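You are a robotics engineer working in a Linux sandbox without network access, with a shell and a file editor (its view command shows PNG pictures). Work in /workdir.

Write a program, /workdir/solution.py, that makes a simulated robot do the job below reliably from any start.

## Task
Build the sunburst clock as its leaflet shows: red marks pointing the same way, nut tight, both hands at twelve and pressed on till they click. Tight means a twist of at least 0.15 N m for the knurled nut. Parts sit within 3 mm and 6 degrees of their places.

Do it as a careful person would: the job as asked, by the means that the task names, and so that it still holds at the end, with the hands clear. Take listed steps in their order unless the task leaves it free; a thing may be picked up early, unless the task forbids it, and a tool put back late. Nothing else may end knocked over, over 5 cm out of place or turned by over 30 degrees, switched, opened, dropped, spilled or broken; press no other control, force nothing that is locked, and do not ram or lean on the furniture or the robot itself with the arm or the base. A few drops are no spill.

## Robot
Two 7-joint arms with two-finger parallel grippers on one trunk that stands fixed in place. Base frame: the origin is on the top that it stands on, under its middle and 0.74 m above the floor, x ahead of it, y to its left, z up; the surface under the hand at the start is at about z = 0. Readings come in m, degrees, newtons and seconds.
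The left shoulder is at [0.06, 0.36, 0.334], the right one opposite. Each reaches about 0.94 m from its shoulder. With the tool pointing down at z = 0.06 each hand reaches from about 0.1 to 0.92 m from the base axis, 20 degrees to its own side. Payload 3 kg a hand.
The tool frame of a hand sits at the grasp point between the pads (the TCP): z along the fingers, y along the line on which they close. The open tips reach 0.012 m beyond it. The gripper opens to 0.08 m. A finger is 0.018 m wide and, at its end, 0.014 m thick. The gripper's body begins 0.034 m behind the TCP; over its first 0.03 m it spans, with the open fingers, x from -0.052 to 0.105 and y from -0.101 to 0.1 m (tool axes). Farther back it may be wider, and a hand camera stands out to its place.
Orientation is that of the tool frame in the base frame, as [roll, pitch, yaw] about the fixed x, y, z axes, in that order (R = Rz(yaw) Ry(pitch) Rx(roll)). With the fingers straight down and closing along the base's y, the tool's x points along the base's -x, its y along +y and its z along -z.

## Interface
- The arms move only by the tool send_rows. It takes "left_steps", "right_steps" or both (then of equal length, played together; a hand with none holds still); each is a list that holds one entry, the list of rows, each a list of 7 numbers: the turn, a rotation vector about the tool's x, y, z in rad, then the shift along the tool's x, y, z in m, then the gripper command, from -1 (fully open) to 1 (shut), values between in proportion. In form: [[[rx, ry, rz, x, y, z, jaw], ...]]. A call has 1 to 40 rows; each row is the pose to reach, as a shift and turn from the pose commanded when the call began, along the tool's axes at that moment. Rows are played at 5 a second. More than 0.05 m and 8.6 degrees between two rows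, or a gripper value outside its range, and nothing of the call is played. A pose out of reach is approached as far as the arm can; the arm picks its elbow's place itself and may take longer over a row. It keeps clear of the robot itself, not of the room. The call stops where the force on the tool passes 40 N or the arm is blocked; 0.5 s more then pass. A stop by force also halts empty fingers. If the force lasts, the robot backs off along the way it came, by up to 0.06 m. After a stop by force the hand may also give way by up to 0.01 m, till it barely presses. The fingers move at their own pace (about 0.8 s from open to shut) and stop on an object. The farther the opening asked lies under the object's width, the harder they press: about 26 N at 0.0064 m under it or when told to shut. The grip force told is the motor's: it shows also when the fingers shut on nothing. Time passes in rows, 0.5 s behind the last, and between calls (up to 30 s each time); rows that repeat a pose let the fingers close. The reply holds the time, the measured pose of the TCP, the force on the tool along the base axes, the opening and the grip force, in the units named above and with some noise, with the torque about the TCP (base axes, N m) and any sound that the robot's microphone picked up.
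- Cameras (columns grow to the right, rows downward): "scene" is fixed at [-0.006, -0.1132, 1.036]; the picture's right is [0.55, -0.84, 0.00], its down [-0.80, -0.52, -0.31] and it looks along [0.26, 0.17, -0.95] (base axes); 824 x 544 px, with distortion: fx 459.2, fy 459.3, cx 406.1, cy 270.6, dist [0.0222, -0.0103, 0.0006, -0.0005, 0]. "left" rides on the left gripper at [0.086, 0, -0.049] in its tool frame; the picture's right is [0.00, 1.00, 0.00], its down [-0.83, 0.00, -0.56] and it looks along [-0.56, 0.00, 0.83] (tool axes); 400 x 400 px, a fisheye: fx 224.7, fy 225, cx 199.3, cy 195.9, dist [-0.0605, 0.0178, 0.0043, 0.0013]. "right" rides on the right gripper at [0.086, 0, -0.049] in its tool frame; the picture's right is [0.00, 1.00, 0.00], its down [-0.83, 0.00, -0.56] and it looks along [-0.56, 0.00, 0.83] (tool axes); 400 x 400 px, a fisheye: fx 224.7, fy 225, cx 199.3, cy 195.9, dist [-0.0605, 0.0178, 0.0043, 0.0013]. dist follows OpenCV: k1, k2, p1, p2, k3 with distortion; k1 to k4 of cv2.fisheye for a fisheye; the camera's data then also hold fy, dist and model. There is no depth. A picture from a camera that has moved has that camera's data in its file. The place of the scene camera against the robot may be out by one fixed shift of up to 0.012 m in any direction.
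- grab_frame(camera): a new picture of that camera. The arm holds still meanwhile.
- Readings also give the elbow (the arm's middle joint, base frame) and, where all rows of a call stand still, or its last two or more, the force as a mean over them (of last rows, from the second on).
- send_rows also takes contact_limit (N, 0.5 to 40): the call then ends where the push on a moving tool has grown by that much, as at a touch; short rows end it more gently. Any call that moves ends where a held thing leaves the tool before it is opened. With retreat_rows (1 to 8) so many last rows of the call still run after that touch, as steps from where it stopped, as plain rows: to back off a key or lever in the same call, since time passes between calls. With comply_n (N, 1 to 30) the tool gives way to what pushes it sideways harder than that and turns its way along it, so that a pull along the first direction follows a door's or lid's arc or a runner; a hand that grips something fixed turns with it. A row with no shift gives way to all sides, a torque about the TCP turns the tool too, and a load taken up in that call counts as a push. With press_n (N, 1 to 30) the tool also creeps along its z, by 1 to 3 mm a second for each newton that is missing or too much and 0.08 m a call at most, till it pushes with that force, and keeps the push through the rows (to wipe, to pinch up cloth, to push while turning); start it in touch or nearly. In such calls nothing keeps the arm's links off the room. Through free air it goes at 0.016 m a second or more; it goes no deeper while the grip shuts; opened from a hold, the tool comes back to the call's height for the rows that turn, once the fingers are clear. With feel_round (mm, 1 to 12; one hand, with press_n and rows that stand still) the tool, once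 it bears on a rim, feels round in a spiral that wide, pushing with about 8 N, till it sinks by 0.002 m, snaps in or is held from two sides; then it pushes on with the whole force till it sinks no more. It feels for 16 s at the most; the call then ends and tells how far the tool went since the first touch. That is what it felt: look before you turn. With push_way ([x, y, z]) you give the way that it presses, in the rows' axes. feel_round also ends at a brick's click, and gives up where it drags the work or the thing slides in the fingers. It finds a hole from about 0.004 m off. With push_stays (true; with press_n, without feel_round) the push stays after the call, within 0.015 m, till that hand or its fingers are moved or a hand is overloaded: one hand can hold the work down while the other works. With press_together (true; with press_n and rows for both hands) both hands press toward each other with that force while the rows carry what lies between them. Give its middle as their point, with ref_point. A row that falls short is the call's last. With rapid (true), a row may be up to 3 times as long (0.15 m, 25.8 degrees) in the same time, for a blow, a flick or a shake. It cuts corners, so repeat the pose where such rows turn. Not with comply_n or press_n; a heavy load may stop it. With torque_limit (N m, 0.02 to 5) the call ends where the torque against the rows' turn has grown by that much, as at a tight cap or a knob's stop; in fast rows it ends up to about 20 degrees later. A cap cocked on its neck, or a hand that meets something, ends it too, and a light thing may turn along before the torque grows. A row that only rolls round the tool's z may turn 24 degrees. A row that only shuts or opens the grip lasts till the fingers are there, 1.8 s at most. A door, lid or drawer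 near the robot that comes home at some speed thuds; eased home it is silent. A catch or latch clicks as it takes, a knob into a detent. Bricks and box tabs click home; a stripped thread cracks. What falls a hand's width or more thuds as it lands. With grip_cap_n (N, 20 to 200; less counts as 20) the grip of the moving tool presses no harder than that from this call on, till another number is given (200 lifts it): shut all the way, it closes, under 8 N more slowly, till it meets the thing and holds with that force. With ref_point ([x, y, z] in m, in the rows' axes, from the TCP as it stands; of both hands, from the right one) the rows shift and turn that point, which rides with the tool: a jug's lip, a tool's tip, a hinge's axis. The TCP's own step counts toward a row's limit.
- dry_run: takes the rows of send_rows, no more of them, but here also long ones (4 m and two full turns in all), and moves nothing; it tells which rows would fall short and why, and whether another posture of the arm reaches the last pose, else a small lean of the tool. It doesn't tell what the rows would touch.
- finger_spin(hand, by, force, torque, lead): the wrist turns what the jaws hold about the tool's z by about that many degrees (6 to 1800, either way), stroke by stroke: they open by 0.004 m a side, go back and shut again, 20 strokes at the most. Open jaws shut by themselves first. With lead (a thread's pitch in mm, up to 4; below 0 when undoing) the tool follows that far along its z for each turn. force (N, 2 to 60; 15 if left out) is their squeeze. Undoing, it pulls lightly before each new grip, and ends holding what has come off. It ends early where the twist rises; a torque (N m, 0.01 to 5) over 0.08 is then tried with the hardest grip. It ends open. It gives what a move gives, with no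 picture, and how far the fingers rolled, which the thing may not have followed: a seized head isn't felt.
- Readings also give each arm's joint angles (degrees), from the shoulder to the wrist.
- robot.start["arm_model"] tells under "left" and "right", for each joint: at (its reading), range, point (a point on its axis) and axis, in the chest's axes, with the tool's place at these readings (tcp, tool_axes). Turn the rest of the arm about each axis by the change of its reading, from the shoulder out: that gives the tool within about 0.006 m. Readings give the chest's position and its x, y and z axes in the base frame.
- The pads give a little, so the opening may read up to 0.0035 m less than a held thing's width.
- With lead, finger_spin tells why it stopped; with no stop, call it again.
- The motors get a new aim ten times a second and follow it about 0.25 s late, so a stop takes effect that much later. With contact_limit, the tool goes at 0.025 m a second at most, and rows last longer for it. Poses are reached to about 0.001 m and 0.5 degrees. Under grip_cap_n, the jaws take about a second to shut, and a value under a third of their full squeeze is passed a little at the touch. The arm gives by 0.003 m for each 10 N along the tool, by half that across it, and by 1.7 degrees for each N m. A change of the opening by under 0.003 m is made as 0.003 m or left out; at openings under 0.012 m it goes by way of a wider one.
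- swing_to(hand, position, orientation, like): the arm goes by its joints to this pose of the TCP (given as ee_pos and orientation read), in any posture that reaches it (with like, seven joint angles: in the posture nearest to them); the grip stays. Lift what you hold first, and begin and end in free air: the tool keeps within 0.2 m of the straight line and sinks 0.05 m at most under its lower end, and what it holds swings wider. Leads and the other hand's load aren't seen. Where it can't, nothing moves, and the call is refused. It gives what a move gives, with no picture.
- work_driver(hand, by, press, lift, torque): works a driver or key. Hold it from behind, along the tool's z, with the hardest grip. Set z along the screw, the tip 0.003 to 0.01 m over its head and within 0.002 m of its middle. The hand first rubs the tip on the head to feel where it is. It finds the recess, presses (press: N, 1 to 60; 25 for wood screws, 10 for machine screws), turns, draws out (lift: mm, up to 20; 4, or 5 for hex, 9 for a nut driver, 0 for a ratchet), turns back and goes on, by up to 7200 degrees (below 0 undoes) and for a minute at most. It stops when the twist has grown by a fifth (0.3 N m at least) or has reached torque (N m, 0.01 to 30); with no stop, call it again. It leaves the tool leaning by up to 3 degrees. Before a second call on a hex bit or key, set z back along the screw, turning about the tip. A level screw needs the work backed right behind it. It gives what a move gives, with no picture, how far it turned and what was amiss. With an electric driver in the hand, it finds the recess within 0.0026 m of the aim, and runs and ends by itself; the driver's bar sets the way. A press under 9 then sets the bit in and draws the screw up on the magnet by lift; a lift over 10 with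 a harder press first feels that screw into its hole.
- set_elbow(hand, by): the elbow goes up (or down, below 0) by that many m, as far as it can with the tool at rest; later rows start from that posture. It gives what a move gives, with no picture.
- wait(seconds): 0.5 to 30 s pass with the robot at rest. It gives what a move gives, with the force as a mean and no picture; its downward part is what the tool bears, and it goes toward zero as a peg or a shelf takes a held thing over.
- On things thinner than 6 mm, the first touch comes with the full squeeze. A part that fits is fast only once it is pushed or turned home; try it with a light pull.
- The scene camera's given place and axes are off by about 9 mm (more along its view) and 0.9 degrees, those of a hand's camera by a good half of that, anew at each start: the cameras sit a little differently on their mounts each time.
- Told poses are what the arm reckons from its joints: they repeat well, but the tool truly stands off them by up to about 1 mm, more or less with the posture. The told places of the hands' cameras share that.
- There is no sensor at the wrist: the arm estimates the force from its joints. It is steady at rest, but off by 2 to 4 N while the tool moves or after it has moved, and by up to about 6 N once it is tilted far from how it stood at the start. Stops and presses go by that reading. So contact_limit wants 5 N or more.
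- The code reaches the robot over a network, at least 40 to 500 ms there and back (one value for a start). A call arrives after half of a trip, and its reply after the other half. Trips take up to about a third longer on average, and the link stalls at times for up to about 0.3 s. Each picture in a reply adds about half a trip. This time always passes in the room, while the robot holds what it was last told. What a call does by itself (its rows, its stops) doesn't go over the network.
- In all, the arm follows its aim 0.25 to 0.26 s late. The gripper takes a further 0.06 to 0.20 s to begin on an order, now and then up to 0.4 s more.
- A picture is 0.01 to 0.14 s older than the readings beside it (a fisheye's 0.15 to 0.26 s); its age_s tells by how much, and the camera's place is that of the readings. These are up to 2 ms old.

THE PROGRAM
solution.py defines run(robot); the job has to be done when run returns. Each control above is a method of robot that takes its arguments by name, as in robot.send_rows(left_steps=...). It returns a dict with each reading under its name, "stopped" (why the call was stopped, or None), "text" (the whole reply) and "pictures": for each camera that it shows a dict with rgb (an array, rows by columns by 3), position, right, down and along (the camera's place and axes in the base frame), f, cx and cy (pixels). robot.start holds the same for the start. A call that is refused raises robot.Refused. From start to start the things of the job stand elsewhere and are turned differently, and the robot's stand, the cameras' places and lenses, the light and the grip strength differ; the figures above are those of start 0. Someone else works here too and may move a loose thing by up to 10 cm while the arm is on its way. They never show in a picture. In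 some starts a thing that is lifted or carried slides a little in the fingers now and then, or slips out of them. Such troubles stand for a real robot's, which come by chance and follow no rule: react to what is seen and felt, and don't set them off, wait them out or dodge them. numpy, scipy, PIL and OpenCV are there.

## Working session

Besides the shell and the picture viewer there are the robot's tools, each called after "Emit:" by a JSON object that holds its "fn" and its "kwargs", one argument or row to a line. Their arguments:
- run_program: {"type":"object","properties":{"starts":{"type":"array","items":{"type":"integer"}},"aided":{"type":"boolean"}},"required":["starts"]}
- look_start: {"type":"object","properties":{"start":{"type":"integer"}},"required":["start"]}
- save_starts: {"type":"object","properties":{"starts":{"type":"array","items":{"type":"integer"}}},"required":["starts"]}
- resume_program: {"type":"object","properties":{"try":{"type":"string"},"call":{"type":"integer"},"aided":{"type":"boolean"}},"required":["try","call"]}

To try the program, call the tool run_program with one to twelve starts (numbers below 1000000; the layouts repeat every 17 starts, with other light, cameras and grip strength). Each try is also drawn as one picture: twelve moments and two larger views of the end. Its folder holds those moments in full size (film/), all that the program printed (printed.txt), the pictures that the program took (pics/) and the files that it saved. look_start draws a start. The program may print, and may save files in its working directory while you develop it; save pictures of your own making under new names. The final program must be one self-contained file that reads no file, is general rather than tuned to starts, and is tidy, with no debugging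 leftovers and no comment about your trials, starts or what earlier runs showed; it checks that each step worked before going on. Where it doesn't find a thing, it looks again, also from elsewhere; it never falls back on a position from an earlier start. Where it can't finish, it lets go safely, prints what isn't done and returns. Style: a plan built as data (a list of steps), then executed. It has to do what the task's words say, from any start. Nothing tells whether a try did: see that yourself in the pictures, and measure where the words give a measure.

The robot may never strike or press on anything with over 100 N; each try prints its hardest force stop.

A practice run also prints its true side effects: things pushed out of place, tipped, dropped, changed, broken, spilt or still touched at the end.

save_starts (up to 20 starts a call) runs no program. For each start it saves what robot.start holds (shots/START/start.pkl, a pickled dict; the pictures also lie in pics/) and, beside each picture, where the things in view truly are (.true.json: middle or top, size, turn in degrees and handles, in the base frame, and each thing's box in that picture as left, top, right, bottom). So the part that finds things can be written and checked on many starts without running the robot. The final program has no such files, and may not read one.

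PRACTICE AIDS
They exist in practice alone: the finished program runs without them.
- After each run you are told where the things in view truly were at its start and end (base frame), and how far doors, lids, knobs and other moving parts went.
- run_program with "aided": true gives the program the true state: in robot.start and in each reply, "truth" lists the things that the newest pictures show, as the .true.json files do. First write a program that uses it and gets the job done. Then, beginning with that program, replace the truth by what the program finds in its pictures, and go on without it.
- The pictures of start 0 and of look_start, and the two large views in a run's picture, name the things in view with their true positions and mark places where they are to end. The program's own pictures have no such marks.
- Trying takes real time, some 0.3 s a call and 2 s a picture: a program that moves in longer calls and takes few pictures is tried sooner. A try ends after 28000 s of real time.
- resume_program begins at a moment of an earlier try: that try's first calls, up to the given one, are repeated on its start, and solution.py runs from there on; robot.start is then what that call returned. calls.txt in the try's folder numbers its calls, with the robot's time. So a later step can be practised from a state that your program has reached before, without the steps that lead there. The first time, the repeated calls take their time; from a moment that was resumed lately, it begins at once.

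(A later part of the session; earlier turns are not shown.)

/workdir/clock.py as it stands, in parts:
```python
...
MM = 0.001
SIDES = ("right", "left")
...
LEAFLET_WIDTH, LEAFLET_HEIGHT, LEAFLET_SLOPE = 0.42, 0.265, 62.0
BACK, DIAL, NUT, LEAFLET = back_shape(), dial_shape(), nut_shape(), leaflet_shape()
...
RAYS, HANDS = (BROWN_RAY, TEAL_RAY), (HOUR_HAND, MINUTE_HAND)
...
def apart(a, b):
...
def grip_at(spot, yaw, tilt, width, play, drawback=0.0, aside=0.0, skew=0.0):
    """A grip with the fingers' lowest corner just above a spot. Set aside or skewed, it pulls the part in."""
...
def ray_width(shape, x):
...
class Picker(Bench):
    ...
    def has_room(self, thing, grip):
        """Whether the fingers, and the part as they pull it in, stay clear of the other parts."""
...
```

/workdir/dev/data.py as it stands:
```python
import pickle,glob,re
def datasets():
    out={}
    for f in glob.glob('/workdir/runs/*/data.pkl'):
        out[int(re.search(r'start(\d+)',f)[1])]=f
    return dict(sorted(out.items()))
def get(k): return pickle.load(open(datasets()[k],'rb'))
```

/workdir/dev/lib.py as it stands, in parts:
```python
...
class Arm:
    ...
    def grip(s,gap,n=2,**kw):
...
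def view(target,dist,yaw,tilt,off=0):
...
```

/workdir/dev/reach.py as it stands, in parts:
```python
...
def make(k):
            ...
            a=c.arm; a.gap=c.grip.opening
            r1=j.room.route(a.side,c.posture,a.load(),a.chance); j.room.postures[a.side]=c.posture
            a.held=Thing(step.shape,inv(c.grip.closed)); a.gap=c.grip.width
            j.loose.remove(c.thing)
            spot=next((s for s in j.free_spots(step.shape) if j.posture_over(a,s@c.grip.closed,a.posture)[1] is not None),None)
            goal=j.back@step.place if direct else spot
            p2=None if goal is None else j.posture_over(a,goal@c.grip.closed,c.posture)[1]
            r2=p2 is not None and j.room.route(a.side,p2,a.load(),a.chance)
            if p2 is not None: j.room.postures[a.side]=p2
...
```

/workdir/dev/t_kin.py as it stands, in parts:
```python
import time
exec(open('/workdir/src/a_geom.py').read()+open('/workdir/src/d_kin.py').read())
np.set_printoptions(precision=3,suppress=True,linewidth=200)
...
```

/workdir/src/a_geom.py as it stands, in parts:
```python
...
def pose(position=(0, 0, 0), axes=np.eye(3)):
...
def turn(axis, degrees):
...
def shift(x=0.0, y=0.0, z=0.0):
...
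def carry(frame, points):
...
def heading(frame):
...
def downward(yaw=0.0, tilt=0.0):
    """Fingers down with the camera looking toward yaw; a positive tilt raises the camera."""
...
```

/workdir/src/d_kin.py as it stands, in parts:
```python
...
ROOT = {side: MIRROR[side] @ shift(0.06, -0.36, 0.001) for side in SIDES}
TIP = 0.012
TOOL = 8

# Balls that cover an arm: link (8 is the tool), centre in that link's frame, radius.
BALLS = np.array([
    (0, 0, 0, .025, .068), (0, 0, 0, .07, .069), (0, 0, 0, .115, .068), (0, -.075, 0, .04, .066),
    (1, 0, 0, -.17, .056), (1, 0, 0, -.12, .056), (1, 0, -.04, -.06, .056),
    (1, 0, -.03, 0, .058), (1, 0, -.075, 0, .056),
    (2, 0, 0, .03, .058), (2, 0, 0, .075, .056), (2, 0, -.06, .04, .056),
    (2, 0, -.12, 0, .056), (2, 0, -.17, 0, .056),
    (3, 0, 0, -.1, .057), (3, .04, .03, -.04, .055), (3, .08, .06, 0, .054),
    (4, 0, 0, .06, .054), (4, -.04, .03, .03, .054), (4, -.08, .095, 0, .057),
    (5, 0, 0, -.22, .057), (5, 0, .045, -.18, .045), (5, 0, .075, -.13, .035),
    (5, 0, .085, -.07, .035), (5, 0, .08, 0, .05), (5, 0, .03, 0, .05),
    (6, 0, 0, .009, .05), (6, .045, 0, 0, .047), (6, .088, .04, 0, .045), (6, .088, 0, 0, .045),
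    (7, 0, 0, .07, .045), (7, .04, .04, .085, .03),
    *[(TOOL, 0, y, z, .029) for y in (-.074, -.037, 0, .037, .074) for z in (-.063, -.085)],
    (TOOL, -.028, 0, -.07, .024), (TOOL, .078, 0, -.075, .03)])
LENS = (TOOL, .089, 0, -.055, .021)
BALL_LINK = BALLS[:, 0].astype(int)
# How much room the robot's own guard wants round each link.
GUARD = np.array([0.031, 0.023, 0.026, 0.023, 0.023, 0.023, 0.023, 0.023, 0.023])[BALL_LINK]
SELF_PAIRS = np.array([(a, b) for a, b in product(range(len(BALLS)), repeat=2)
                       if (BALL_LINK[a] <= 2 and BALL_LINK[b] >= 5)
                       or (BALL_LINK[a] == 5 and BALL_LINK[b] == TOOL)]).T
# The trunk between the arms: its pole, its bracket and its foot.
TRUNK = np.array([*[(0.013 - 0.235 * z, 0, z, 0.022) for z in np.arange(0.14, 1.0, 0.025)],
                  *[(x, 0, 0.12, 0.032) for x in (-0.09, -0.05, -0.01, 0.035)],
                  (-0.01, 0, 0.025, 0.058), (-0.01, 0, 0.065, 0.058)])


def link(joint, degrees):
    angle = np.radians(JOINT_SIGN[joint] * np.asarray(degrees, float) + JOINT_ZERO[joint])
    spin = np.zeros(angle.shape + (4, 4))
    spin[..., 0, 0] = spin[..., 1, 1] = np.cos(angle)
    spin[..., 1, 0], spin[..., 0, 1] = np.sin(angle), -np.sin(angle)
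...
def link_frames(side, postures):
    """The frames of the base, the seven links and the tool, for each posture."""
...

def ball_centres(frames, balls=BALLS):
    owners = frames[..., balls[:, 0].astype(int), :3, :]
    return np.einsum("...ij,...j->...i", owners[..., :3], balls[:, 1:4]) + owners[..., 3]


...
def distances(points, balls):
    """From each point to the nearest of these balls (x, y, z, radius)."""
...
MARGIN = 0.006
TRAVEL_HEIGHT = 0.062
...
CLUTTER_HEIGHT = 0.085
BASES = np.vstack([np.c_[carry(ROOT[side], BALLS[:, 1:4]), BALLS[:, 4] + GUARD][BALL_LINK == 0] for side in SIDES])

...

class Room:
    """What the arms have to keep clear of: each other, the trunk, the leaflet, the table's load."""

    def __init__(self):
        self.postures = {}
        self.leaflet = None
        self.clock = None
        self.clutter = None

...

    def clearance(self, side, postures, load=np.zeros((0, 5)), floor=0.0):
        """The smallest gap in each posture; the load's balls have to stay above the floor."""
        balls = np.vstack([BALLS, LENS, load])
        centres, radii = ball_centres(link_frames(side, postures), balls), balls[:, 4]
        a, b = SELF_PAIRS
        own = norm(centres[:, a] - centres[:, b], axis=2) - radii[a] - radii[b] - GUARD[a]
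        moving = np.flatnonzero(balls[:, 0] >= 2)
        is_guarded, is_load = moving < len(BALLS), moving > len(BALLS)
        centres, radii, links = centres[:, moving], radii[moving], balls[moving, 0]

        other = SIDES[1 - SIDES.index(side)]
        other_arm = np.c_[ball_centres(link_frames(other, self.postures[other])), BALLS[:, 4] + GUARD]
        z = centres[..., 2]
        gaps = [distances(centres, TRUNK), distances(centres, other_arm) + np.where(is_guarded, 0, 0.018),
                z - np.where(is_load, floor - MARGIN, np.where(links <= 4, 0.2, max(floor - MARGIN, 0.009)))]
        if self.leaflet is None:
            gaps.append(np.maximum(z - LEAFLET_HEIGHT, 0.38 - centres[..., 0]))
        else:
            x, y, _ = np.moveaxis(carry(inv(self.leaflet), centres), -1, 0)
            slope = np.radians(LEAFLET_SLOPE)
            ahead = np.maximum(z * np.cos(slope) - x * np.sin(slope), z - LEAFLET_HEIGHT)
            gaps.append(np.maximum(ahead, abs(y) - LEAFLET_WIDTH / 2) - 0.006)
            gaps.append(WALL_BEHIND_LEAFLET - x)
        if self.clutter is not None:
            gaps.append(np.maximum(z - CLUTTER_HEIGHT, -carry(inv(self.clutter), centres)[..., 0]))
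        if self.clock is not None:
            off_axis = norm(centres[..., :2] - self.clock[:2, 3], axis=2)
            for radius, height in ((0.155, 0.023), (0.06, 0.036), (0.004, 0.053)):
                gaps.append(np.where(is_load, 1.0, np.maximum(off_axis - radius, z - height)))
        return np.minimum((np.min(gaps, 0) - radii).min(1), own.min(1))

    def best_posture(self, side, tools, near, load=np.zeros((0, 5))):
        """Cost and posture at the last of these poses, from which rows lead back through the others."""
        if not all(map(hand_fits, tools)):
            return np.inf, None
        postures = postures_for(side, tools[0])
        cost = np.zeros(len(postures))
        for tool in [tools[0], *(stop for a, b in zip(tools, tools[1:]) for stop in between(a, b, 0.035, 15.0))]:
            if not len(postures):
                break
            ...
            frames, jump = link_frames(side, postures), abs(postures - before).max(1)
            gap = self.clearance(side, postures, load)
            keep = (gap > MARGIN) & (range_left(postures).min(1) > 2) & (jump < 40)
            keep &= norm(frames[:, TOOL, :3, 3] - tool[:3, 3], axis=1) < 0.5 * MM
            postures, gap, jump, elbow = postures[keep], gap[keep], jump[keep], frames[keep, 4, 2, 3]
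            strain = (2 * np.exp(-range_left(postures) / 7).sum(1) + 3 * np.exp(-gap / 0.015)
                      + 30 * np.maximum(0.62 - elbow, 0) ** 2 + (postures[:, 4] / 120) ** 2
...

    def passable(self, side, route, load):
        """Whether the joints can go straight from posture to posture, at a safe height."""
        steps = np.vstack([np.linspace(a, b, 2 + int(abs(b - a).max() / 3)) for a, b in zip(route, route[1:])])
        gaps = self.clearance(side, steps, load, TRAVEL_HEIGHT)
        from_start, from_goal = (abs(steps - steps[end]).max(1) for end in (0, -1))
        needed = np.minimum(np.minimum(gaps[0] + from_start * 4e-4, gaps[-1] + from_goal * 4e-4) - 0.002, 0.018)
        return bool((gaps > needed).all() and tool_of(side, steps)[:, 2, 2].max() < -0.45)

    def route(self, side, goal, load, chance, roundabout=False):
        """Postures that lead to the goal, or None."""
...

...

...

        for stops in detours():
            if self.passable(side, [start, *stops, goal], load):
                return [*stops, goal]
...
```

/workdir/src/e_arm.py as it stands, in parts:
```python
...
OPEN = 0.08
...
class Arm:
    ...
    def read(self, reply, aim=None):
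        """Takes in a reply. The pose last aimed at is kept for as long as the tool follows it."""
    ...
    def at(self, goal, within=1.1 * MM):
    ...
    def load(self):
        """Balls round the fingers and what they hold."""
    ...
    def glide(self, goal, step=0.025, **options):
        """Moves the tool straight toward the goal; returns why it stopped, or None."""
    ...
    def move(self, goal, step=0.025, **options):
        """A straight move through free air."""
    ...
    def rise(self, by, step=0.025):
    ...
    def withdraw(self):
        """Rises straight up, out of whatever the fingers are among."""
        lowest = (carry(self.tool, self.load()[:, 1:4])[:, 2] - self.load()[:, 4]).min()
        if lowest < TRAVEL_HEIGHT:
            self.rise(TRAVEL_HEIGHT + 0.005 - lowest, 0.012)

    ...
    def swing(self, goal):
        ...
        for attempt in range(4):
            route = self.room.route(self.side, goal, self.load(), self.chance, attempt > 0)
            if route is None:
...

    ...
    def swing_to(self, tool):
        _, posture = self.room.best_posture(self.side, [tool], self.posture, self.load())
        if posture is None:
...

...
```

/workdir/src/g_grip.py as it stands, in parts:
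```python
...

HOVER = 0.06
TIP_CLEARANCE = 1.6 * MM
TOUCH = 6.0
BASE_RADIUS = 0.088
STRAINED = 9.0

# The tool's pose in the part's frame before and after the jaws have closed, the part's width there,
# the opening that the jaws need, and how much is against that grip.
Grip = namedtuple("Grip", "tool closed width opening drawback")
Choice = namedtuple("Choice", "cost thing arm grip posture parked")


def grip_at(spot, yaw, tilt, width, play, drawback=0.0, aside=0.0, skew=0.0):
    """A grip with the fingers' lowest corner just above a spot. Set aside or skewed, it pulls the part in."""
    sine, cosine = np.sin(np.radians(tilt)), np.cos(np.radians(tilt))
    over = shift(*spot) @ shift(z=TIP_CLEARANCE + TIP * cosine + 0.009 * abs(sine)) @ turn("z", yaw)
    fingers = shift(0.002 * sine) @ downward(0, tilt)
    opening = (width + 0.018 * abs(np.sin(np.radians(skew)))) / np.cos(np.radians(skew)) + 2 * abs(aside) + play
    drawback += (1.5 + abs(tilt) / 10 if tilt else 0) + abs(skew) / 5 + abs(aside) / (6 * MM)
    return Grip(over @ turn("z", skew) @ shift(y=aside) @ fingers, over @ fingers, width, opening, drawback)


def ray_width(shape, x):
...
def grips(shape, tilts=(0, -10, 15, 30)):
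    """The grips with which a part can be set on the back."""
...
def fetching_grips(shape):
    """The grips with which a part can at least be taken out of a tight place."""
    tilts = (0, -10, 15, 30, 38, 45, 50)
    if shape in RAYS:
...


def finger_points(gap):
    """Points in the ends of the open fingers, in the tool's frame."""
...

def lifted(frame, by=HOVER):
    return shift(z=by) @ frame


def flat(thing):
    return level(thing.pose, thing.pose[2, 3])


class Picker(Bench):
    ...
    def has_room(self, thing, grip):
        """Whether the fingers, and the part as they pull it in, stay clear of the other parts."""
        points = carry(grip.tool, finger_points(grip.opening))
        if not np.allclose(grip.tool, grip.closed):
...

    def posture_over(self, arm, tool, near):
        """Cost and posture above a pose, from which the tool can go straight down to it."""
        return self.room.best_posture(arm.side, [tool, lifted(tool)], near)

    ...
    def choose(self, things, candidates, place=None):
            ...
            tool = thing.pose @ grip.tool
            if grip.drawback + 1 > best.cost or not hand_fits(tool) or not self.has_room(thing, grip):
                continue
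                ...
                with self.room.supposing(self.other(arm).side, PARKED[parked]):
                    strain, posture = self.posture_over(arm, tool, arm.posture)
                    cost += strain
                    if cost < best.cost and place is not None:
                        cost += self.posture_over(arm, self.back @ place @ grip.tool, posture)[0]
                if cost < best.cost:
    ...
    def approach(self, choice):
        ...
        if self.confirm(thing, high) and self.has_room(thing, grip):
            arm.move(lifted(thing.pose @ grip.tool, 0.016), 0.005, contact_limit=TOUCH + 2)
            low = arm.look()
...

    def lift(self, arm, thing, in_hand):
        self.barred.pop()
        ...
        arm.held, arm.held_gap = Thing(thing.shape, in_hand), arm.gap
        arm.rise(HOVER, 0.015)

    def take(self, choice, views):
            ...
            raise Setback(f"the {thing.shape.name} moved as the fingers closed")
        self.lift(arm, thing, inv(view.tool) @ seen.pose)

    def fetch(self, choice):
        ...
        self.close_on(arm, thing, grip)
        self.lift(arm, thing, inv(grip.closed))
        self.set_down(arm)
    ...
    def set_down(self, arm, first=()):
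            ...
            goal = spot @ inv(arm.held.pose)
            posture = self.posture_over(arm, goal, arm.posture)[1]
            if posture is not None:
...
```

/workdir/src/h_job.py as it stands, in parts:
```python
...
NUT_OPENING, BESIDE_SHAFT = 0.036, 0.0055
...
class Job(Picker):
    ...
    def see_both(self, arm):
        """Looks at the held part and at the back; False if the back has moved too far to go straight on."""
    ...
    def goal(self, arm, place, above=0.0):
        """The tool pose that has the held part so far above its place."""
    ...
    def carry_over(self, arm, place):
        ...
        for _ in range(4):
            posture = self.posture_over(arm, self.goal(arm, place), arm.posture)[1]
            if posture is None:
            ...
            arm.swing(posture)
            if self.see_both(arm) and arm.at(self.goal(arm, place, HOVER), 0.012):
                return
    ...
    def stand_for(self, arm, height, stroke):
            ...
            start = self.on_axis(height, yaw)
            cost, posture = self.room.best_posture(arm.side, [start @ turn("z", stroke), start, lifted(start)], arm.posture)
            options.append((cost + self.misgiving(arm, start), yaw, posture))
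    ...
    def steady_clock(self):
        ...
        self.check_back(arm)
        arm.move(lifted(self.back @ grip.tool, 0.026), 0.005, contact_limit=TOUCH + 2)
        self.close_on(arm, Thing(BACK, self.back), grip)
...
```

Emit:
{"fn": "run_program", "kwargs": {
  "starts": [1]
}}

```text
start 1: the program ran to its end; ended at 99 s after 47 calls; force stops 0; side effects: none; picture: runs/029_start1/film.png
truly, at the start (base frame, m): clock back middle [0.351, 0.135, 0.028], turned -98.0 degrees; long brown ray middle [0.247, 0.404, 0.014], turned 97.0 degrees; long brown ray middle [0.339, 0.419, 0.014], turned 99.0 degrees; long brown ray middle [0.431, 0.434, 0.014], turned 101.0 degrees; short teal ray middle [0.295, 0.398, 0.014], turned 97.0 degrees; short teal ray middle [0.388, 0.413, 0.014], turned 99.0 degrees; short teal ray middle [0.48, 0.428, 0.014], turned 101.0 degrees; clock dial middle [0.409, -0.141, 0.007], turned -68.0 degrees; knurled nut middle [0.284, -0.172, 0.005], turned -100.0 degrees; short hour hand middle [0.234, -0.076, 0.005], turned 9.0 degrees; long minute hand middle [0.079, -0.2, 0.005], turned 18.0 degrees; ray rest middle [0.361, 0.413, 0.005], turned -81.0 degrees; star middle [0.24, 0.55, 0.035], turned -90.0 degrees; clock leaflet middle [0.615, 0.105, 0.133], turned -90.0 degrees; yellow peg light middle [0.259, 0.597, 0.025], turned -150.0 degrees; yellow peg light middle [0.259, 0.633, 0.025], turned 170.0 degrees
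truly, at the end (base frame, m): clock back middle [0.351, 0.135, 0.028], turned -98.0 degrees; long brown ray middle [0.247, 0.404, 0.014], turned 97.0 degrees; long brown ray middle [0.339, 0.419, 0.014], turned 99.0 degrees; long brown ray middle [0.431, 0.434, 0.014], turned 101.0 degrees; short teal ray middle [0.295, 0.398, 0.014], turned 97.0 degrees; short teal ray middle [0.388, 0.413, 0.014], turned 99.0 degrees; short teal ray middle [0.48, 0.428, 0.014], turned 101.0 degrees; clock dial middle [0.409, -0.141, 0.007], turned -68.0 degrees; knurled nut middle [0.284, -0.172, 0.005], turned -100.0 degrees; short hour hand middle [0.234, -0.076, 0.005], turned 9.0 degrees; long minute hand middle [0.079, -0.2, 0.005], turned 18.0 degrees; yellow peg light middle [0.259, 0.669, 0.025], turned 130.0 degrees; yellow peg light middle [0.259, 0.705, 0.025], turned 90.0 degrees; yellow peg light middle [0.259, 0.633, 0.025], turned 170.0 degrees; medium tree tier middle [0.395, 0.685, 0.031], turned -108.0 degrees; red peg light middle [0.221, 0.669, 0.025], turned 130.0 degrees
45 z 15.1 tips would be 14.8 [-0.2  1.   3.8] [-0.31, 0.01, -0.07] [ -1.3  22.7  -7.1 150.3   4.   52.2  -3.2]
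50 z 14.6 tips would be 14.6 [0.4 0.  4. ] [0.09, 0.02, 0.13] [ -1.7  25.8  -6.9 146.3   4.4  58.4  -3.1]
55 z 16.6 tips would be 14.3 [0.2 1.3 4.6] [-0.08, -0.33, 0.04] [ -1.8  28.2  -6.8 143.1   4.1  63.7  -3.1]
60 z 22.6 tips would be 13.8 [0.6 0.6 1.7] [-0.04, -0.11, -0.04] [ -2.1  30.3  -6.7 139.8   3.7  70.2  -3.1]
65 z 28.3 tips would be 13.2 [0.6 1.  3.9] [0.0, -0.12, 0.02] [ -2.3  32.7  -6.5 136.4   3.6  76.4  -3.1]
70 z 33.4 tips would be 12.6 [0.4 0.1 3.4] [-0.11, -0.12, 0.01] [ -2.6  35.1  -6.2 133.3   3.4  81.9  -3.3]
75 z 38.4 tips would be 11.8 [2.4 1.8 2.9] [-0.08, -0.03, 0.23] [ -2.9  37.5  -6.1 130.4   3.3  87.1  -3.2]
```

```bash
cd /workdir/dev; cat > g3.py <<'EOF'
from pv import *
B=np.array([(-10.5,1.9,27.3,91.1),(5.7,6.5,73.4,96.6),(6.3,6.8,126.7,96.1),(6,6.6,100,96.4),(-72,1.2,40,98.6)])*MM
H=np.array([(0,83,-45,21),(0,-83,-45,21),(0,79,-82,24),(0,-79,-82,24),(-16,0,-59,40),(90.4,0,-70.3,20.6)])*MM
def gapf(T,gap):
    balls=np.vstack([H,[(0,w*(gap/2+.0056),-.0033,.0192) for w in(1,-1)]])
    return distances(carry(T,balls[:,:3]),B)-balls[:,3]
for az in(0,97):
  out=[]
  for tilt in(-35,-30,-20,0,30,45,50,53):
    best=[]
    for yaw in range(-180,180,5):
        for aside in(0,.008,-.008,.015,-.015,.031,-.031):
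            g=grip_at((0,0,0),yaw,tilt,.012,.006,aside=aside)
            for r in np.arange(.1,.2,.002):
                T=turn('z',az)@shift(r)@g.tool
                if gapf(T,g.opening).min()>0: best.append((round(r*1e3),abs(aside),yaw,aside,gapf(T,g.opening).argmin())); break
    best.sort(); print(az,tilt,best[0],[b for b in best if b[1]==0][:1],[b for b in best if b[1]==.015][:1])
EOF
python3 g3.py
```

```text
0 -35 (110, 0.031, -165, 0.031, np.int64(4)) [(122, 0, -180, 0, np.int64(4))] [(116, 0.015, -160, 0.015, np.int64(4))]
0 -30 (112, 0.031, -155, 0.031, np.int64(7)) [(126, 0, -180, 0, np.int64(4))] [(120, 0.015, -150, 0.015, np.int64(4))]
0 -20 (122, 0.031, -160, 0.031, np.int64(4)) [(138, 0, -180, 0, np.int64(4))] [(130, 0.015, -155, 0.015, np.int64(4))]
0 0 (142, 0.031, -160, 0.031, np.int64(4)) [(156, 0, -150, 0, np.int64(4))] [(148, 0.015, -155, 0.015, np.int64(4))]
0 30 (126, 0.031, -45, 0.031, np.int64(1)) [(148, 0, -50, 0, np.int64(5))] [(138, 0.015, -50, 0.015, np.int64(1))]
0 45 (112, 0.031, 30, -0.031, np.int64(6)) [(132, 0, -50, 0, np.int64(5))] [(122, 0.015, -45, 0.015, np.int64(5))]
0 50 (110, 0.031, -30, 0.031, np.int64(7)) [(126, 0, -50, 0, np.int64(5))] [(114, 0.015, 40, -0.015, np.int64(5))]
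0 53 (108, 0.031, -25, 0.031, np.int64(7)) [(120, 0, -35, 0, np.int64(5))] [(112, 0.015, -40, 0.015, np.int64(7))]
97 -35 (112, 0.031, 165, -0.031, np.int64(6)) [(122, 0, -180, 0, np.int64(4))] [(116, 0.015, 150, -0.015, np.int64(4))]
97 -30 (114, 0.031, 160, -0.031, np.int64(6)) [(126, 0, -180, 0, np.int64(4))] [(120, 0.015, 150, -0.015, np.int64(4))]
97 -20 (122, 0.031, 155, -0.031, np.int64(4)) [(138, 0, -180, 0, np.int64(4))] [(130, 0.015, 150, -0.015, np.int64(4))]
97 0 (142, 0.031, 155, -0.031, np.int64(4)) [(156, 0, 150, 0, np.int64(4))] [(148, 0.015, 150, -0.015, np.int64(2))]
97 30 (126, 0.031, -35, 0.031, np.int64(5)) [(148, 0, -45, 0, np.int64(5))] [(136, 0.015, -40, 0.015, np.int64(5))]
97 45 (114, 0.031, -25, 0.031, np.int64(5)) [(132, 0, -45, 0, np.int64(5))] [(120, 0.015, -40, 0.015, np.int64(5))]
97 50 (112, 0.031, -20, 0.031, np.int64(7)) [(126, 0, -45, 0, np.int64(5))] [(116, 0.015, -35, 0.015, np.int64(7))]
97 53 (110, 0.031, -15, 0.031, np.int64(7)) [(120, 0, -40, 0, np.int64(5))] [(114, 0.015, -30, 0.015, np.int64(7))]
```

```bash
cd /workdir/dev; cat > g4.py <<'EOF'
from reach import *
B=np.array([(-10.5,1.9,27.3,91.1),(5.7,6.5,73.4,96.6),(6.3,6.8,126.7,96.1),(6,6.6,100,96.4),(-72,1.2,40,98.6)])*MM
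B=np.vstack([np.c_[carry(ROOT[s],B[:,:3]),B[:,3]] for s in SIDES])
H=np.array([(0,83,-45,21),(0,-83,-45,21),(0,79,-82,24),(0,-79,-82,24),(-16,0,-59,40),(90.4,0,-70.3,20.6)])*MM
def gapf(T,gap):
    balls=np.vstack([H,[(0,w*(gap/2+.0056),-.0033,.0192) for w in(1,-1)]])
    return distances(carry(T,balls[:,:3]),B)-balls[:,3]
for k in(0,5,15):
    j=make(k); ray=min((t for t in j.loose if t.shape in RAYS),key=lambda t:apart(t.pose,ROOT['left'])); print(k,ray.pose[:2,3],heading(ray.pose))
    for ln in(0,10,20):
      for sk in(0,12,22,30):
        res=[]
        for x,yaw,tilt,s,l in product((0,-.025,-.04,.025,.045),(0,180),(-30,-20,0,15,30,40,50,58),(1,-1),(1,-1)):
            g=grip_at((x,0,0),yaw,tilt,ray_width(ray.shape,x),.0055,skew=sk*s)
            T=ray.pose@shift(x,0,.004)@turn('x',l*ln)@shift(-x,0,-.004)@g.tool
            res.append((round(gapf(T,g.opening).min()*1e3),x,yaw,tilt,sk*s,ln*l,j.has_room(ray,g)))
        res=sorted(set(res),reverse=True)
        print('  lean',ln,'skew',sk,[r[:6] for r in res if r[6]][:2],'noroom',[r[:6] for r in res if not r[6]][:1])
EOF
python3 g4.py
```

```text
0 [0.17 0.26] 89.00000000000001
  lean 0 skew 0 [(49, -0.04, 180, 58, 0, 0), (46, -0.04, 180, 50, 0, 0)] noroom []
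  lean 0 skew 12 [(36, -0.04, 180, 58, -12, 0), (32, -0.04, 180, 50, -12, 0)] noroom [(52, -0.04, 180, 58, 12, 0)]
  lean 0 skew 22 [(21, -0.04, 180, 58, -22, 0), (16, -0.04, 180, 50, -22, 0)] noroom [(55, -0.04, 180, 58, 22, 0)]
  lean 0 skew 30 [(8, -0.04, 180, 58, -30, 0), (4, -0.04, 180, 50, -30, 0)] noroom [(58, -0.04, 180, 58, 30, 0)]
  lean 10 skew 0 [(49, -0.04, 180, 58, 0, 10), (49, -0.04, 180, 50, 0, 10)] noroom []
  lean 10 skew 12 [(40, -0.04, 180, 58, -12, -10), (35, -0.04, 180, 58, -12, 10)] noroom [(52, -0.04, 180, 58, 12, 10)]
  lean 10 skew 22 [(24, -0.04, 180, 58, -22, -10), (19, -0.04, 180, 58, -22, 10)] noroom [(56, -0.04, 180, 58, 22, 10)]
  lean 10 skew 30 [(12, -0.04, 180, 58, -30, -10), (7, -0.04, 180, 58, -30, 10)] noroom [(59, -0.04, 180, 58, 30, 10)]
  lean 20 skew 0 [(50, -0.04, 180, 58, 0, 20), (50, -0.04, 180, 50, 0, 20)] noroom []
  lean 20 skew 12 [(37, -0.04, 180, 58, -12, 20), (36, -0.04, 180, 58, -12, -20)] noroom [(53, -0.04, 180, 58, 12, 20)]
  lean 20 skew 22 [(30, -0.04, 180, 58, -22, -20), (23, -0.04, 180, 50, -22, -20)] noroom [(57, -0.04, 180, 58, 22, 20)]
  lean 20 skew 30 [(17, -0.04, 180, 58, -30, -20), (13, -0.04, 180, 50, -30, -20)] noroom [(60, -0.04, 180, 58, 30, 20)]
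5 [0.2  0.35] 80.0
  lean 0 skew 0 [(0, 0.045, 0, 58, 0, 0), (-4, 0.045, 0, 50, 0, 0)] noroom []
  lean 0 skew 12 [(19, 0.045, 0, 58, -12, 0), (15, 0.045, 0, 50, -12, 0)] noroom [(-27, 0, 0, 40, -12, 0)]
  lean 0 skew 22 [(32, 0.045, 0, 58, -22, 0), (30, 0.045, 0, 50, -22, 0)] noroom [(-6, 0, 0, 50, -22, 0)]
  lean 0 skew 30 [(34, 0.045, 0, 58, -30, 0), (32, 0.045, 0, 50, -30, 0)] noroom [(6, 0, 0, 50, -30, 0)]
  lean 10 skew 0 [(2, 0.045, 0, 58, 0, 10), (2, 0.045, 0, 58, 0, -10)] noroom []
  lean 10 skew 12 [(21, 0.045, 0, 58, -12, 10), (20, 0.045, 0, 58, -12, -10)] noroom [(-22, 0, 0, 40, -12, 10)]
  lean 10 skew 22 [(33, 0.045, 0, 58, -22, 10), (33, 0.045, 0, 50, -22, 10)] noroom [(-2, 0, 0, 50, -22, 10)]
  lean 10 skew 30 [(35, 0.045, 0, 58, -30, 10), (34, 0.045, 0, 50, -30, 10)] noroom [(11, 0, 0, 50, -30, 10)]
  lean 20 skew 0 [(7, 0.045, 0, 58, 0, 20), (5, 0.045, 0, 50, 0, 20)] noroom []
  lean 20 skew 12 [(26, 0.045, 0, 58, -12, 20), (23, 0.045, 0, 50, -12, 20)] noroom [(-13, 0, 0, 40, -12, 20)]
  lean 20 skew 22 [(35, 0.045, 0, 58, -22, 20), (35, 0.045, 0, 50, -22, 20)] noroom [(5, 0, 0, 50, -22, 20)]
  lean 20 skew 30 [(37, 0.045, 0, 58, -30, 20), (36, 0.045, 0, 50, -30, 20)] noroom [(16, 0.025, 0, 15, -30, 20)]
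15 [0.19 0.31] 96.00000000000001
  lean 0 skew 0 [(28, -0.04, 180, 58, 0, 0), (23, -0.04, 180, 50, 0, 0)] noroom []
  lean 0 skew 12 [(40, -0.04, 180, 58, 12, 0), (38, -0.04, 180, 50, 12, 0)] noroom [(-2, 0, 180, 40, 12, 0)]
  lean 0 skew 22 [(16, 0, 180, 58, 22, 0), (-7, -0.04, 180, 58, -22, 0)] noroom [(42, -0.04, 180, 58, 22, 0)]
  lean 0 skew 30 [(-19, 0.045, 0, 58, -30, 0), (-19, -0.04, 180, 58, -30, 0)] noroom [(45, -0.04, 180, 58, 30, 0)]
  lean 10 skew 0 [(30, -0.04, 180, 58, 0, -10), (28, -0.04, 180, 58, 0, 10)] noroom []
  lean 10 skew 12 [(40, -0.04, 180, 58, 12, 10), (40, -0.04, 180, 50, 12, 10)] noroom [(1, 0, 180, 40, 12, 10)]
  lean 10 skew 22 [(16, 0, 180, 58, 22, 10), (10, 0, 180, 58, 22, -10)] noroom [(43, -0.04, 180, 58, 22, 10)]
  lean 10 skew 30 [(-15, -0.04, 180, 58, -30, -10), (-16, 0.045, 0, 58, -30, 10)] noroom [(46, -0.04, 180, 58, 30, 10)]
  lean 20 skew 0 [(31, -0.04, 180, 58, 0, 20), (28, -0.04, 180, 50, 0, 20)] noroom []
  lean 20 skew 12 [(42, -0.04, 180, 58, 12, 20), (41, -0.04, 180, 50, 12, 20)] noroom [(8, 0, 180, 40, 12, 20)]
  lean 20 skew 22 [(18, 0, 180, 58, 22, 20), (4, -0.04, 180, 58, -22, -20)] noroom [(44, -0.04, 180, 58, 22, 20)]
  lean 20 skew 30 [(-7, -0.04, 180, 58, -30, -20), (-10, 0.045, 0, 58, -30, 20)] noroom [(47, -0.04, 180, 58, 30, 20)]
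```

```bash
cd /workdir; cp -r src dev/src_v2; python3 - <<'EOF'
import re
p='src/d_kin.py'; s=open(p).read()
a=s.index("# Balls that cover an arm:"); b=s.index("# The trunk between the arms")
s=s[:a]+'''# Balls that cover an arm: link (8 is the tool), centre in that link's frame, radius.
ARM = np.array([
    (0, -.01, .002, .027, .057), *[(0, .006, .0065, z, .0625) for z in (.073, .1, .127)], (0, -.072, 0, .04, .065),
    (1, 0, 0, -.17, .056), (1, 0, 0, -.12, .056), (1, 0, -.04, -.06, .056),
    (1, 0, -.03, 0, .058), (1, 0, -.075, 0, .056),
    (2, 0, 0, .03, .058), (2, 0, 0, .075, .056), (2, 0, -.06, .04, .056),
    (2, 0, -.12, 0, .056), (2, 0, -.17, 0, .056),
    (3, 0, 0, -.1, .057), (3, .04, .03, -.04, .055), (3, .08, .06, 0, .054),
    (4, 0, 0, .06, .054), (4, -.04, .03, .03, .054), (4, -.08, .095, 0, .057),
    (5, 0, 0, -.22, .057), (5, 0, .045, -.18, .045), (5, 0, .075, -.13, .035),
    (5, 0, .085, -.07, .035), (5, 0, .08, 0, .05), (5, 0, .03, 0, .05),
    (6, 0, 0, .009, .05), (6, .045, 0, 0, .047), (6, .088, .04, 0, .045), (6, .088, 0, 0, .045),
    (7, 0, 0, .07, .045), (7, .04, .04, .085, .03)])
GRIPPER_BODY = np.array([*[(TOOL, 0, y, z, .029) for y in (-.074, -.037, 0, .037, .074) for z in (-.063, -.085)],
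                         (TOOL, -.028, 0, -.07, .024), (TOOL, .085, 0, -.07, .02)])
NO_LOAD = np.zeros((0, 5))


def guarded(gap):
    """The balls of an arm and its gripper that the robot's own guard keeps apart."""
    ends = [(TOOL, 0, way * y, z, radius) for way in (1, -1)
            for y, z, radius in ((.083, -.045, .021), (.079, -.082, .024), (gap / 2 + .0056, -.0033, .0192))]
    return np.vstack([ARM, ends, (TOOL, -.016, 0, -.059, .04), (TOOL, .0904, 0, -.0703, .0206)])


BALL_LINK = guarded(0.0)[:, 0].astype(int)
# How much room that guard wants round each ball.
GUARD = np.where(BALL_LINK == 0, 0.031, 0.023)
SELF_PAIRS = np.array([(a, b) for a, b in product(range(len(BALL_LINK)), repeat=2)
                       if (BALL_LINK[a] <= 2 and BALL_LINK[b] >= 5)
                       or (BALL_LINK[a] == 5 and BALL_LINK[b] == TOOL)]).T
'''+s[b:]
s=s.replace("def ball_centres(frames, balls=BALLS):","def ball_centres(frames, balls):")
a=s.index("BASES = np.vstack"); b=s.index("class Room:")
s=s[:a]+'''HOVER = 0.06
BASES = np.vstack([np.c_[carry(ROOT[side], ARM[:, 1:4]), ARM[:, 4] + GUARD[0]][ARM[:, 0] == 0] for side in SIDES])


def hand_fits(tool, gap):
    """Whether the gripper alone has room beside the arms' bases and the trunk."""
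    hand = guarded(gap)[BALL_LINK == TOOL]
    return (distances(carry(tool, hand[:, 1:4]), np.vstack([BASES, TRUNK])) - hand[:, 4]).min() > MARGIN


def lifted(frame, by=HOVER):
    return shift(z=by) @ frame


def raised(tool, gap, by=HOVER):
    """The tool so much higher: straight above, or back along its fingers where a base is in the way."""
    if all(hand_fits(lifted(tool, z), gap) for z in (HOVER / 2, HOVER)):
        return lifted(tool, by)
    return tool @ shift(z=by / tool[2, 2])


'''+s[b:]
a=s.index("    def clearance("); b=s.index("        if self.leaflet is None:\n            gaps.append(np.maximum(z - LEAFLET_HEIGHT")
s=s[:a]+'''    def clearance(self, side, postures, gap, load=NO_LOAD, floor=0.0):
        """The smallest free space in each posture; the load's balls have to stay above the floor."""
        frames = link_frames(side, postures)
        return np.minimum(self.from_robot(side, frames, gap, load), self.from_things(frames, load, floor))

    def from_robot(self, side, frames, gap, load):
        balls, other = np.vstack([guarded(gap), load]), SIDES[1 - SIDES.index(side)]
        centres, radii = ball_centres(frames, balls), balls[:, 4]
        a, b = SELF_PAIRS
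        own = norm(centres[:, a] - centres[:, b], axis=2) - radii[a] - radii[b] - GUARD[a]
        other_balls = guarded(0.04)
        other_arm = np.c_[ball_centres(link_frames(other, self.postures[other]), other_balls), other_balls[:, 4] + GUARD]
        moving = balls[:, 0] >= 2
        rest = distances(centres[:, moving], np.vstack([TRUNK, other_arm])) - radii[moving]
        return np.minimum(own.min(1), rest.min(1))

    def from_things(self, frames, load, floor):
        balls = np.vstack([ARM[ARM[:, 0] >= 2], GRIPPER_BODY, load])
        centres, is_load = ball_centres(frames, balls), np.arange(len(balls)) >= len(balls) - len(load)
        z = centres[..., 2]
        gaps = [z - np.where(is_load, floor - MARGIN, np.where(balls[:, 0] <= 4, 0.2, max(floor - MARGIN, 0.004)))]
'''+s[b:]
s=s.replace("return np.minimum((np.min(gaps, 0) - radii).min(1), own.min(1))","return (np.min(gaps, 0) - balls[:, 4]).min(1)")
s=s.replace("def best_posture(self, side, tools, near, load=np.zeros((0, 5))):","def best_posture(self, side, tools, near, gap, load=NO_LOAD):")
s=s.replace("if not all(map(hand_fits, tools)):","if not all(hand_fits(tool, gap) for tool in tools):")
s=s.replace('''            gap = self.clearance(side, postures, load)
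            keep = (gap > MARGIN)''','''            space = self.clearance(side, postures, gap, load)
            keep = (space > MARGIN)''')
s=s.replace("postures, gap, jump, elbow = postures[keep], gap[keep], jump[keep]","postures, space, jump, elbow = postures[keep], space[keep], jump[keep]")
s=s.replace("3 * np.exp(-gap / 0.015)","3 * np.exp(-space / 0.015)")
s=s.replace("def passable(self, side, route, load):","def passable(self, side, route, gap, load):")
s=s.replace("gaps = self.clearance(side, steps, load, TRAVEL_HEIGHT)","spaces = self.clearance(side, steps, gap, load, TRAVEL_HEIGHT)")
s=s.replace("np.minimum(np.minimum(gaps[0] + from_start * 4e-4, gaps[-1] + from_goal * 4e-4) - 0.002, 0.018)","np.minimum(np.minimum(spaces[0] + from_start * 4e-4, spaces[-1] + from_goal * 4e-4) - 0.002, 0.018)")
s=s.replace("return bool((gaps > needed)","return bool((spaces > needed)")
s=s.replace("def route(self, side, goal, load, chance, roundabout=False):","def route(self, side, goal, gap, load, chance, roundabout=False):")
s=s.replace("self.passable(side, [start, *stops, goal], load)","self.passable(side, [start, *stops, goal], gap, load)")
open(p,'w').write(s)

p='src/e_arm.py'; s=open(p).read()
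s=s.replace("self.room.route(self.side, goal, self.load(),","self.room.route(self.side, goal, self.gap, self.load(),")
s=s.replace("[tool], self.posture, self.load())","[tool], self.posture, self.gap, self.load())")
s=s.replace('''        """Rises straight up, out of whatever the fingers are among."""''','''        """Rises out of whatever the fingers are among."""''')
s=s.replace("self.rise(TRAVEL_HEIGHT + 0.005 - lowest, 0.012)","self.glide(raised(self.aim, self.gap, TRAVEL_HEIGHT + 0.005 - lowest), 0.012)")
open(p,'w').write(s)

p='src/g_grip.py'; s=open(p).read()
s=s.replace("HOVER = 0.06\n","")
s=s.replace('''def lifted(frame, by=HOVER):
    return shift(z=by) @ frame


''','')
s=s.replace("drawback=0.0, aside=0.0, skew=0.0):","drawback=0.0, aside=0.0, skew=0.0, short=0.0):")
s=s.replace("fingers = shift(0.002 * sine) @ downward(0, tilt)","fingers = shift(0.002 * sine + short * np.sign(tilt)) @ downward(0, tilt)")
s=s.replace("abs(skew) / 5 + abs(aside) / (6 * MM)","abs(skew) / 5 + (abs(aside) + short) / (6 * MM)")
a=s.index("    tilts = (0, -10, 15, 30, 38, 45, 50)"); b=s.index("def flat(")
s=s[:a]+'''    tilts = (0, -10, -20, -30, 15, 30, 38, 45, 52)
    if shape in RAYS:
        return [grip_at((x, 0, 0), yaw, tilt, ray_width(shape, x), 0.0055, 60 * abs(x), skew=skew)
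                for x, yaw, tilt, skew in product((0, -0.025, -0.04, 0.022, 0.045), (0, 180), tilts,
                                                  (0, 12, -12, 22, -22, 30, -30)) if x < shape.corners[0, 0] - 0.02]
    if shape is DIAL:
        return grips(shape, tilts)
    width = 0.026 if shape is NUT else 0.012
    return [grip_at((0, 0, 0), yaw, tilt, width, 0.006, aside=share * (OPEN - width - 0.006) / 2, short=short)
            for yaw, tilt, share, short in product(range(-180, 180, 10), tilts, (0, 0.5, -0.5, 1, -1), (0, 0.004))
            if abs(tilt) >= 30 or not short]


def lowest_points(gap):
    """Points in the ends of the open fingers and on the lower edges of the gripper, in the tool's frame."""
    across = np.linspace(gap / 2, gap / 2 + 0.015, 5)
    fingers = product(np.linspace(-0.01, 0.01, 6), np.r_[across, -across], TIP - np.array([0, 0.007, 0.014]))
    edges = [(x, y, z) for x, z in ((-0.053, -0.044), (0.103, -0.055)) for y in np.linspace(-0.03, 0.03, 13)]
    return np.array([*fingers, *edges])


'''+s[b:]
s=s.replace("finger_points(grip.opening)","lowest_points(grip.opening)")
s=s.replace('''    def posture_over(self, arm, tool, near):
        """Cost and posture above a pose, from which the tool can go straight down to it."""
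        return self.room.best_posture(arm.side, [tool, lifted(tool)], near)''','''    def posture_over(self, arm, tool, near, gap):
        """Cost and posture above a pose, from which the tool can go straight to it."""
        return self.room.best_posture(arm.side, [tool, raised(tool, gap)], near, gap)''')
s=s.replace("not hand_fits(tool) or","not hand_fits(tool, grip.opening) or")
s=s.replace("self.posture_over(arm, tool, arm.posture)\n                    cost","self.posture_over(arm, tool, arm.posture, grip.opening)\n                    cost")
s=s.replace("self.back @ place @ grip.tool, posture)[0]","self.back @ place @ grip.tool, posture, grip.opening)[0]")
s=s.replace("arm.move(lifted(thing.pose @ grip.tool, 0.016), 0.005","arm.move(raised(thing.pose @ grip.tool, grip.opening, 0.016), 0.005")
s=s.replace("    def lift(self, arm, thing, in_hand):","    def lift(self, arm, thing, grip, in_hand):")
s=s.replace("        arm.rise(HOVER, 0.015)","        arm.glide(raised(arm.aim, grip.opening), 0.015)")
s=s.replace("self.lift(arm, thing, inv(view.tool)","self.lift(arm, thing, grip, inv(view.tool)").replace("self.lift(arm, thing, inv(grip.closed))","self.lift(arm, thing, grip, inv(grip.closed))")
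s=s.replace("self.posture_over(arm, goal, arm.posture)[1]","self.posture_over(arm, goal, arm.posture, arm.gap + 0.01)[1]")
open(p,'w').write(s)

p='src/h_job.py'; s=open(p).read()
s=s.replace("self.posture_over(arm, self.goal(arm, place), arm.posture)[1]","self.posture_over(arm, self.goal(arm, place), arm.posture, arm.gap)[1]")
s=s.replace("if self.see_both(arm) and arm.at(self.goal(arm, place, HOVER), 0.012):","if self.see_both(arm) and arm.at(raised(self.goal(arm, place), arm.gap), 0.012):")
s=s.replace('''            cost, posture = self.room.best_posture(arm.side, [start @ turn("z", stroke), start, lifted(start)], arm.posture)''','''            tools = [start @ turn("z", stroke), start, lifted(start)]
            cost, posture = self.room.best_posture(arm.side, tools, arm.posture, NUT_OPENING)''')
s=s.replace("self.posture_over(arm, tool, arm.posture)\n","self.posture_over(arm, tool, arm.posture, grip.opening)\n")
s=s.replace("arm.move(lifted(self.back @ grip.tool, 0.026), 0.005","arm.move(raised(self.back @ grip.tool, grip.opening, 0.026), 0.005")
open(p,'w').write(s)

p='dev/reach.py'; s=open(p).read()
s=s.replace("c.posture,a.load()","c.posture,a.gap,a.load()").replace("p2,a.load()","p2,a.gap,a.load()").replace("s@c.grip.closed,a.posture)","s@c.grip.closed,a.posture,a.gap+.01)").replace("goal@c.grip.closed,c.posture)","goal@c.grip.closed,c.posture,a.gap)")
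open(p,'w').write(s)
EOF
bash dev/build.sh; cd dev; export OMP_NUM_THREADS=1; (python3 reach.py 4 0 1 2 3 6 7 8 9 > r1.txt 2>&1 & python3 reach.py 5 15 11 10 12 13 14 16 > r2.txt 2>&1; wait); cat r1.txt r2.txt
```

```text
4:  b:3.0l-50/12 b:2.8r-50/22 b:3.1r-50/11 t:1.9r-50/12 t:1.8r-50/12 t:2.2r-50/13 dial:2.0r-50/22 nut :2.9l-50/22 hour(F t52 sk0 as16 x-4 ->[ 382. -277.]):13.9r-50/12 hour:2.6r-50/32 minu:6.2r-50/33 6s
0:  b:3.4r-50/21 b:2.1r-50/12 b:7.6r45/12 t:1.9r-50/21 t:2.4r-50/13 t:6.4r5/22 dial:3.3l-50/21 nut :3.3l45/11 hour:6.0l-50/21 minu(F t30 sk0 as0 x1 ->[ 284. -364.]):7.4l-50/2X minu:4.7l5/23 10s
1:  b:2.6l-50/12 b:4.1l-50/33 b(F t10 sk12 as0 x45 ->[432.14 428.11]):11.9l-50/23 b:3.8l-50/23 t:1.6l-50/33 t:4.5l-50/23 t:4.7l-50/23 dial:1.8l-50/11 nut :1.5l-50/11 hour:1.6l-50/12 minu(F t20 sk0 as0 x0 ->[ 409. -141.]):6.1l-50/13 minu:1.6l-50/21 7s
2:  b:2.9l-50/12 b:3.5r-50/31 b:4.3r-50/22 t:2.8r-50/11 t:3.0r-50/32 t:2.6l-50/12 dial:2.2l-50/12 nut :1.6l-50/11 hour:3.0l-50/11 minu:3.4l-50/11 5s
3:  b:4.4r-50/22 b:3.1l-50/12 b:6.5r-50/23 t:2.9l-50/12 t:2.8l-50/22 t:5.1r45/21 dial:1.4r-50/22 nut :3.3r-50/33 hour:3.5r-50/33 minu:3.8r-50/33 9s
6:  b:2.6l-50/12 b:3.7l-50/23 b:6.1r45/22 t:1.6l-50/12 t:2.8l-50/22 t:4.2l-50/33 dial:1.8l-50/11 nut :1.5l-50/11 hour:5.0l-50/21 minu:9.4l45/12 6s
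7:  b:2.7r-50/32 b:2.4r-50/22 b:3.3r-50/12 t:1.9r-50/12 t:2.7r-50/21 t:2.9l-50/12 dial:2.9r-50/11 nut :2.0r-50/22 hour:2.8l-50/12 minu:1.7l-50/11 4s
8:  b:2.6l-50/12 b:1.9l-50/22 b:2.8r-50/22 t:2.0r-50/12 t:2.5r-50/21 t:2.9l-50/11 dial:2.3l-50/11 nut :1.3l-50/11 hour:2.6l-50/12 minu:2.8r-50/11 3s
9:  b:2.6l-50/12 b:4.3l-50/33 b:11.0r5/22 t:1.5l-50/13 t:4.5r-50/23 t:4.6r5/32 dial:1.3r-50/21 nut :1.6r-50/11 hour:3.6l-50/21 minu:4.0l-50/11 7s
5:  b:3.2l-50/12 b:4.5l-50/33 b(F t52 sk30 as1 x-42 ->None):17.7l-50/2X NOSPOT t:1.6l-50/22 t:3.9r-50/22 t(F t0 sk30 as0 x0 ->[435.84 313.96]):10.3r45/22 t:1.7l-50/11 dial:2.3r-50/11 nut :2.4r-50/22 hour:3.1l-50/11 minu:3.7l45/11 7s
15:  b:4.0l-50/12 b:5.0r45/22 b(F t30 sk0 as0 x-41 ->[379.04 334.09]):9.1r-50/33 b:3.1r-50/22 t:2.9r-50/23 t:4.0r-50/12 t:6.4r-50/12 dial:1.5r-50/22 nut :2.6l-50/31 hour:2.7l-50/11 minu:5.6l45/11 7s
11:  b:3.0l-50/13 b:3.0r-50/22 b:2.3r-50/12 t:2.2r-50/22 t:2.9r-50/12 t:2.7l-50/13 dial:1.9l-50/12 nut :1.9l-50/22 hour(F t20 sk0 as0 x-1 ->[ 383. -248.]):5.7l-50/13 hour:2.6l-50/21 minu:4.8l-50/11 5s
10:  b:2.9l-50/12 b:3.9l-50/33 b:10.4r-50/11 t:2.7l-50/12 t:3.5l-50/22 t:5.0l-50/33 dial:1.8l-50/12 nut :1.3l-50/11 hour:1.9l-50/12 minu:4.7l45/11 5s
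12:  b:2.3r-50/12 b:4.0r-50/23 b:4.1l-50/11 t:2.8l-50/12 t:2.2l-50/11 t:2.5r-50/32 dial:2.0r-50/22 nut :5.4r-50/33 hour:7.2r-50/33 minu:6.5r-50/11 16s
13:  b:2.7r-50/12 b:2.0r-50/11 b:2.7r-50/12 t:1.7r-50/22 t:2.2r-50/12 t:3.1l-50/13 dial:2.4l-50/12 nut :1.4l-50/21 hour:1.8l-50/11 minu:4.0l5/11 3s
14:  b:2.8r-50/31 b:1.8r-50/12 b:2.9r-50/22 t:1.8r-50/12 t:2.6l-50/13 t:2.0l-50/22 dial:2.3l-50/12 nut :2.0l-50/12 hour:1.8l-50/11 minu:2.5l-50/11 3s
16:  b:4.3l-50/32 b:2.6r-50/11 b:1.4r-50/12 t:2.9r-50/12 t:1.5r-50/12 t:1.7r-50/12 dial:1.2r-50/11 nut :5.2l45/11 hour:4.7l45/11 minu:3.8r-50/13 5s
```

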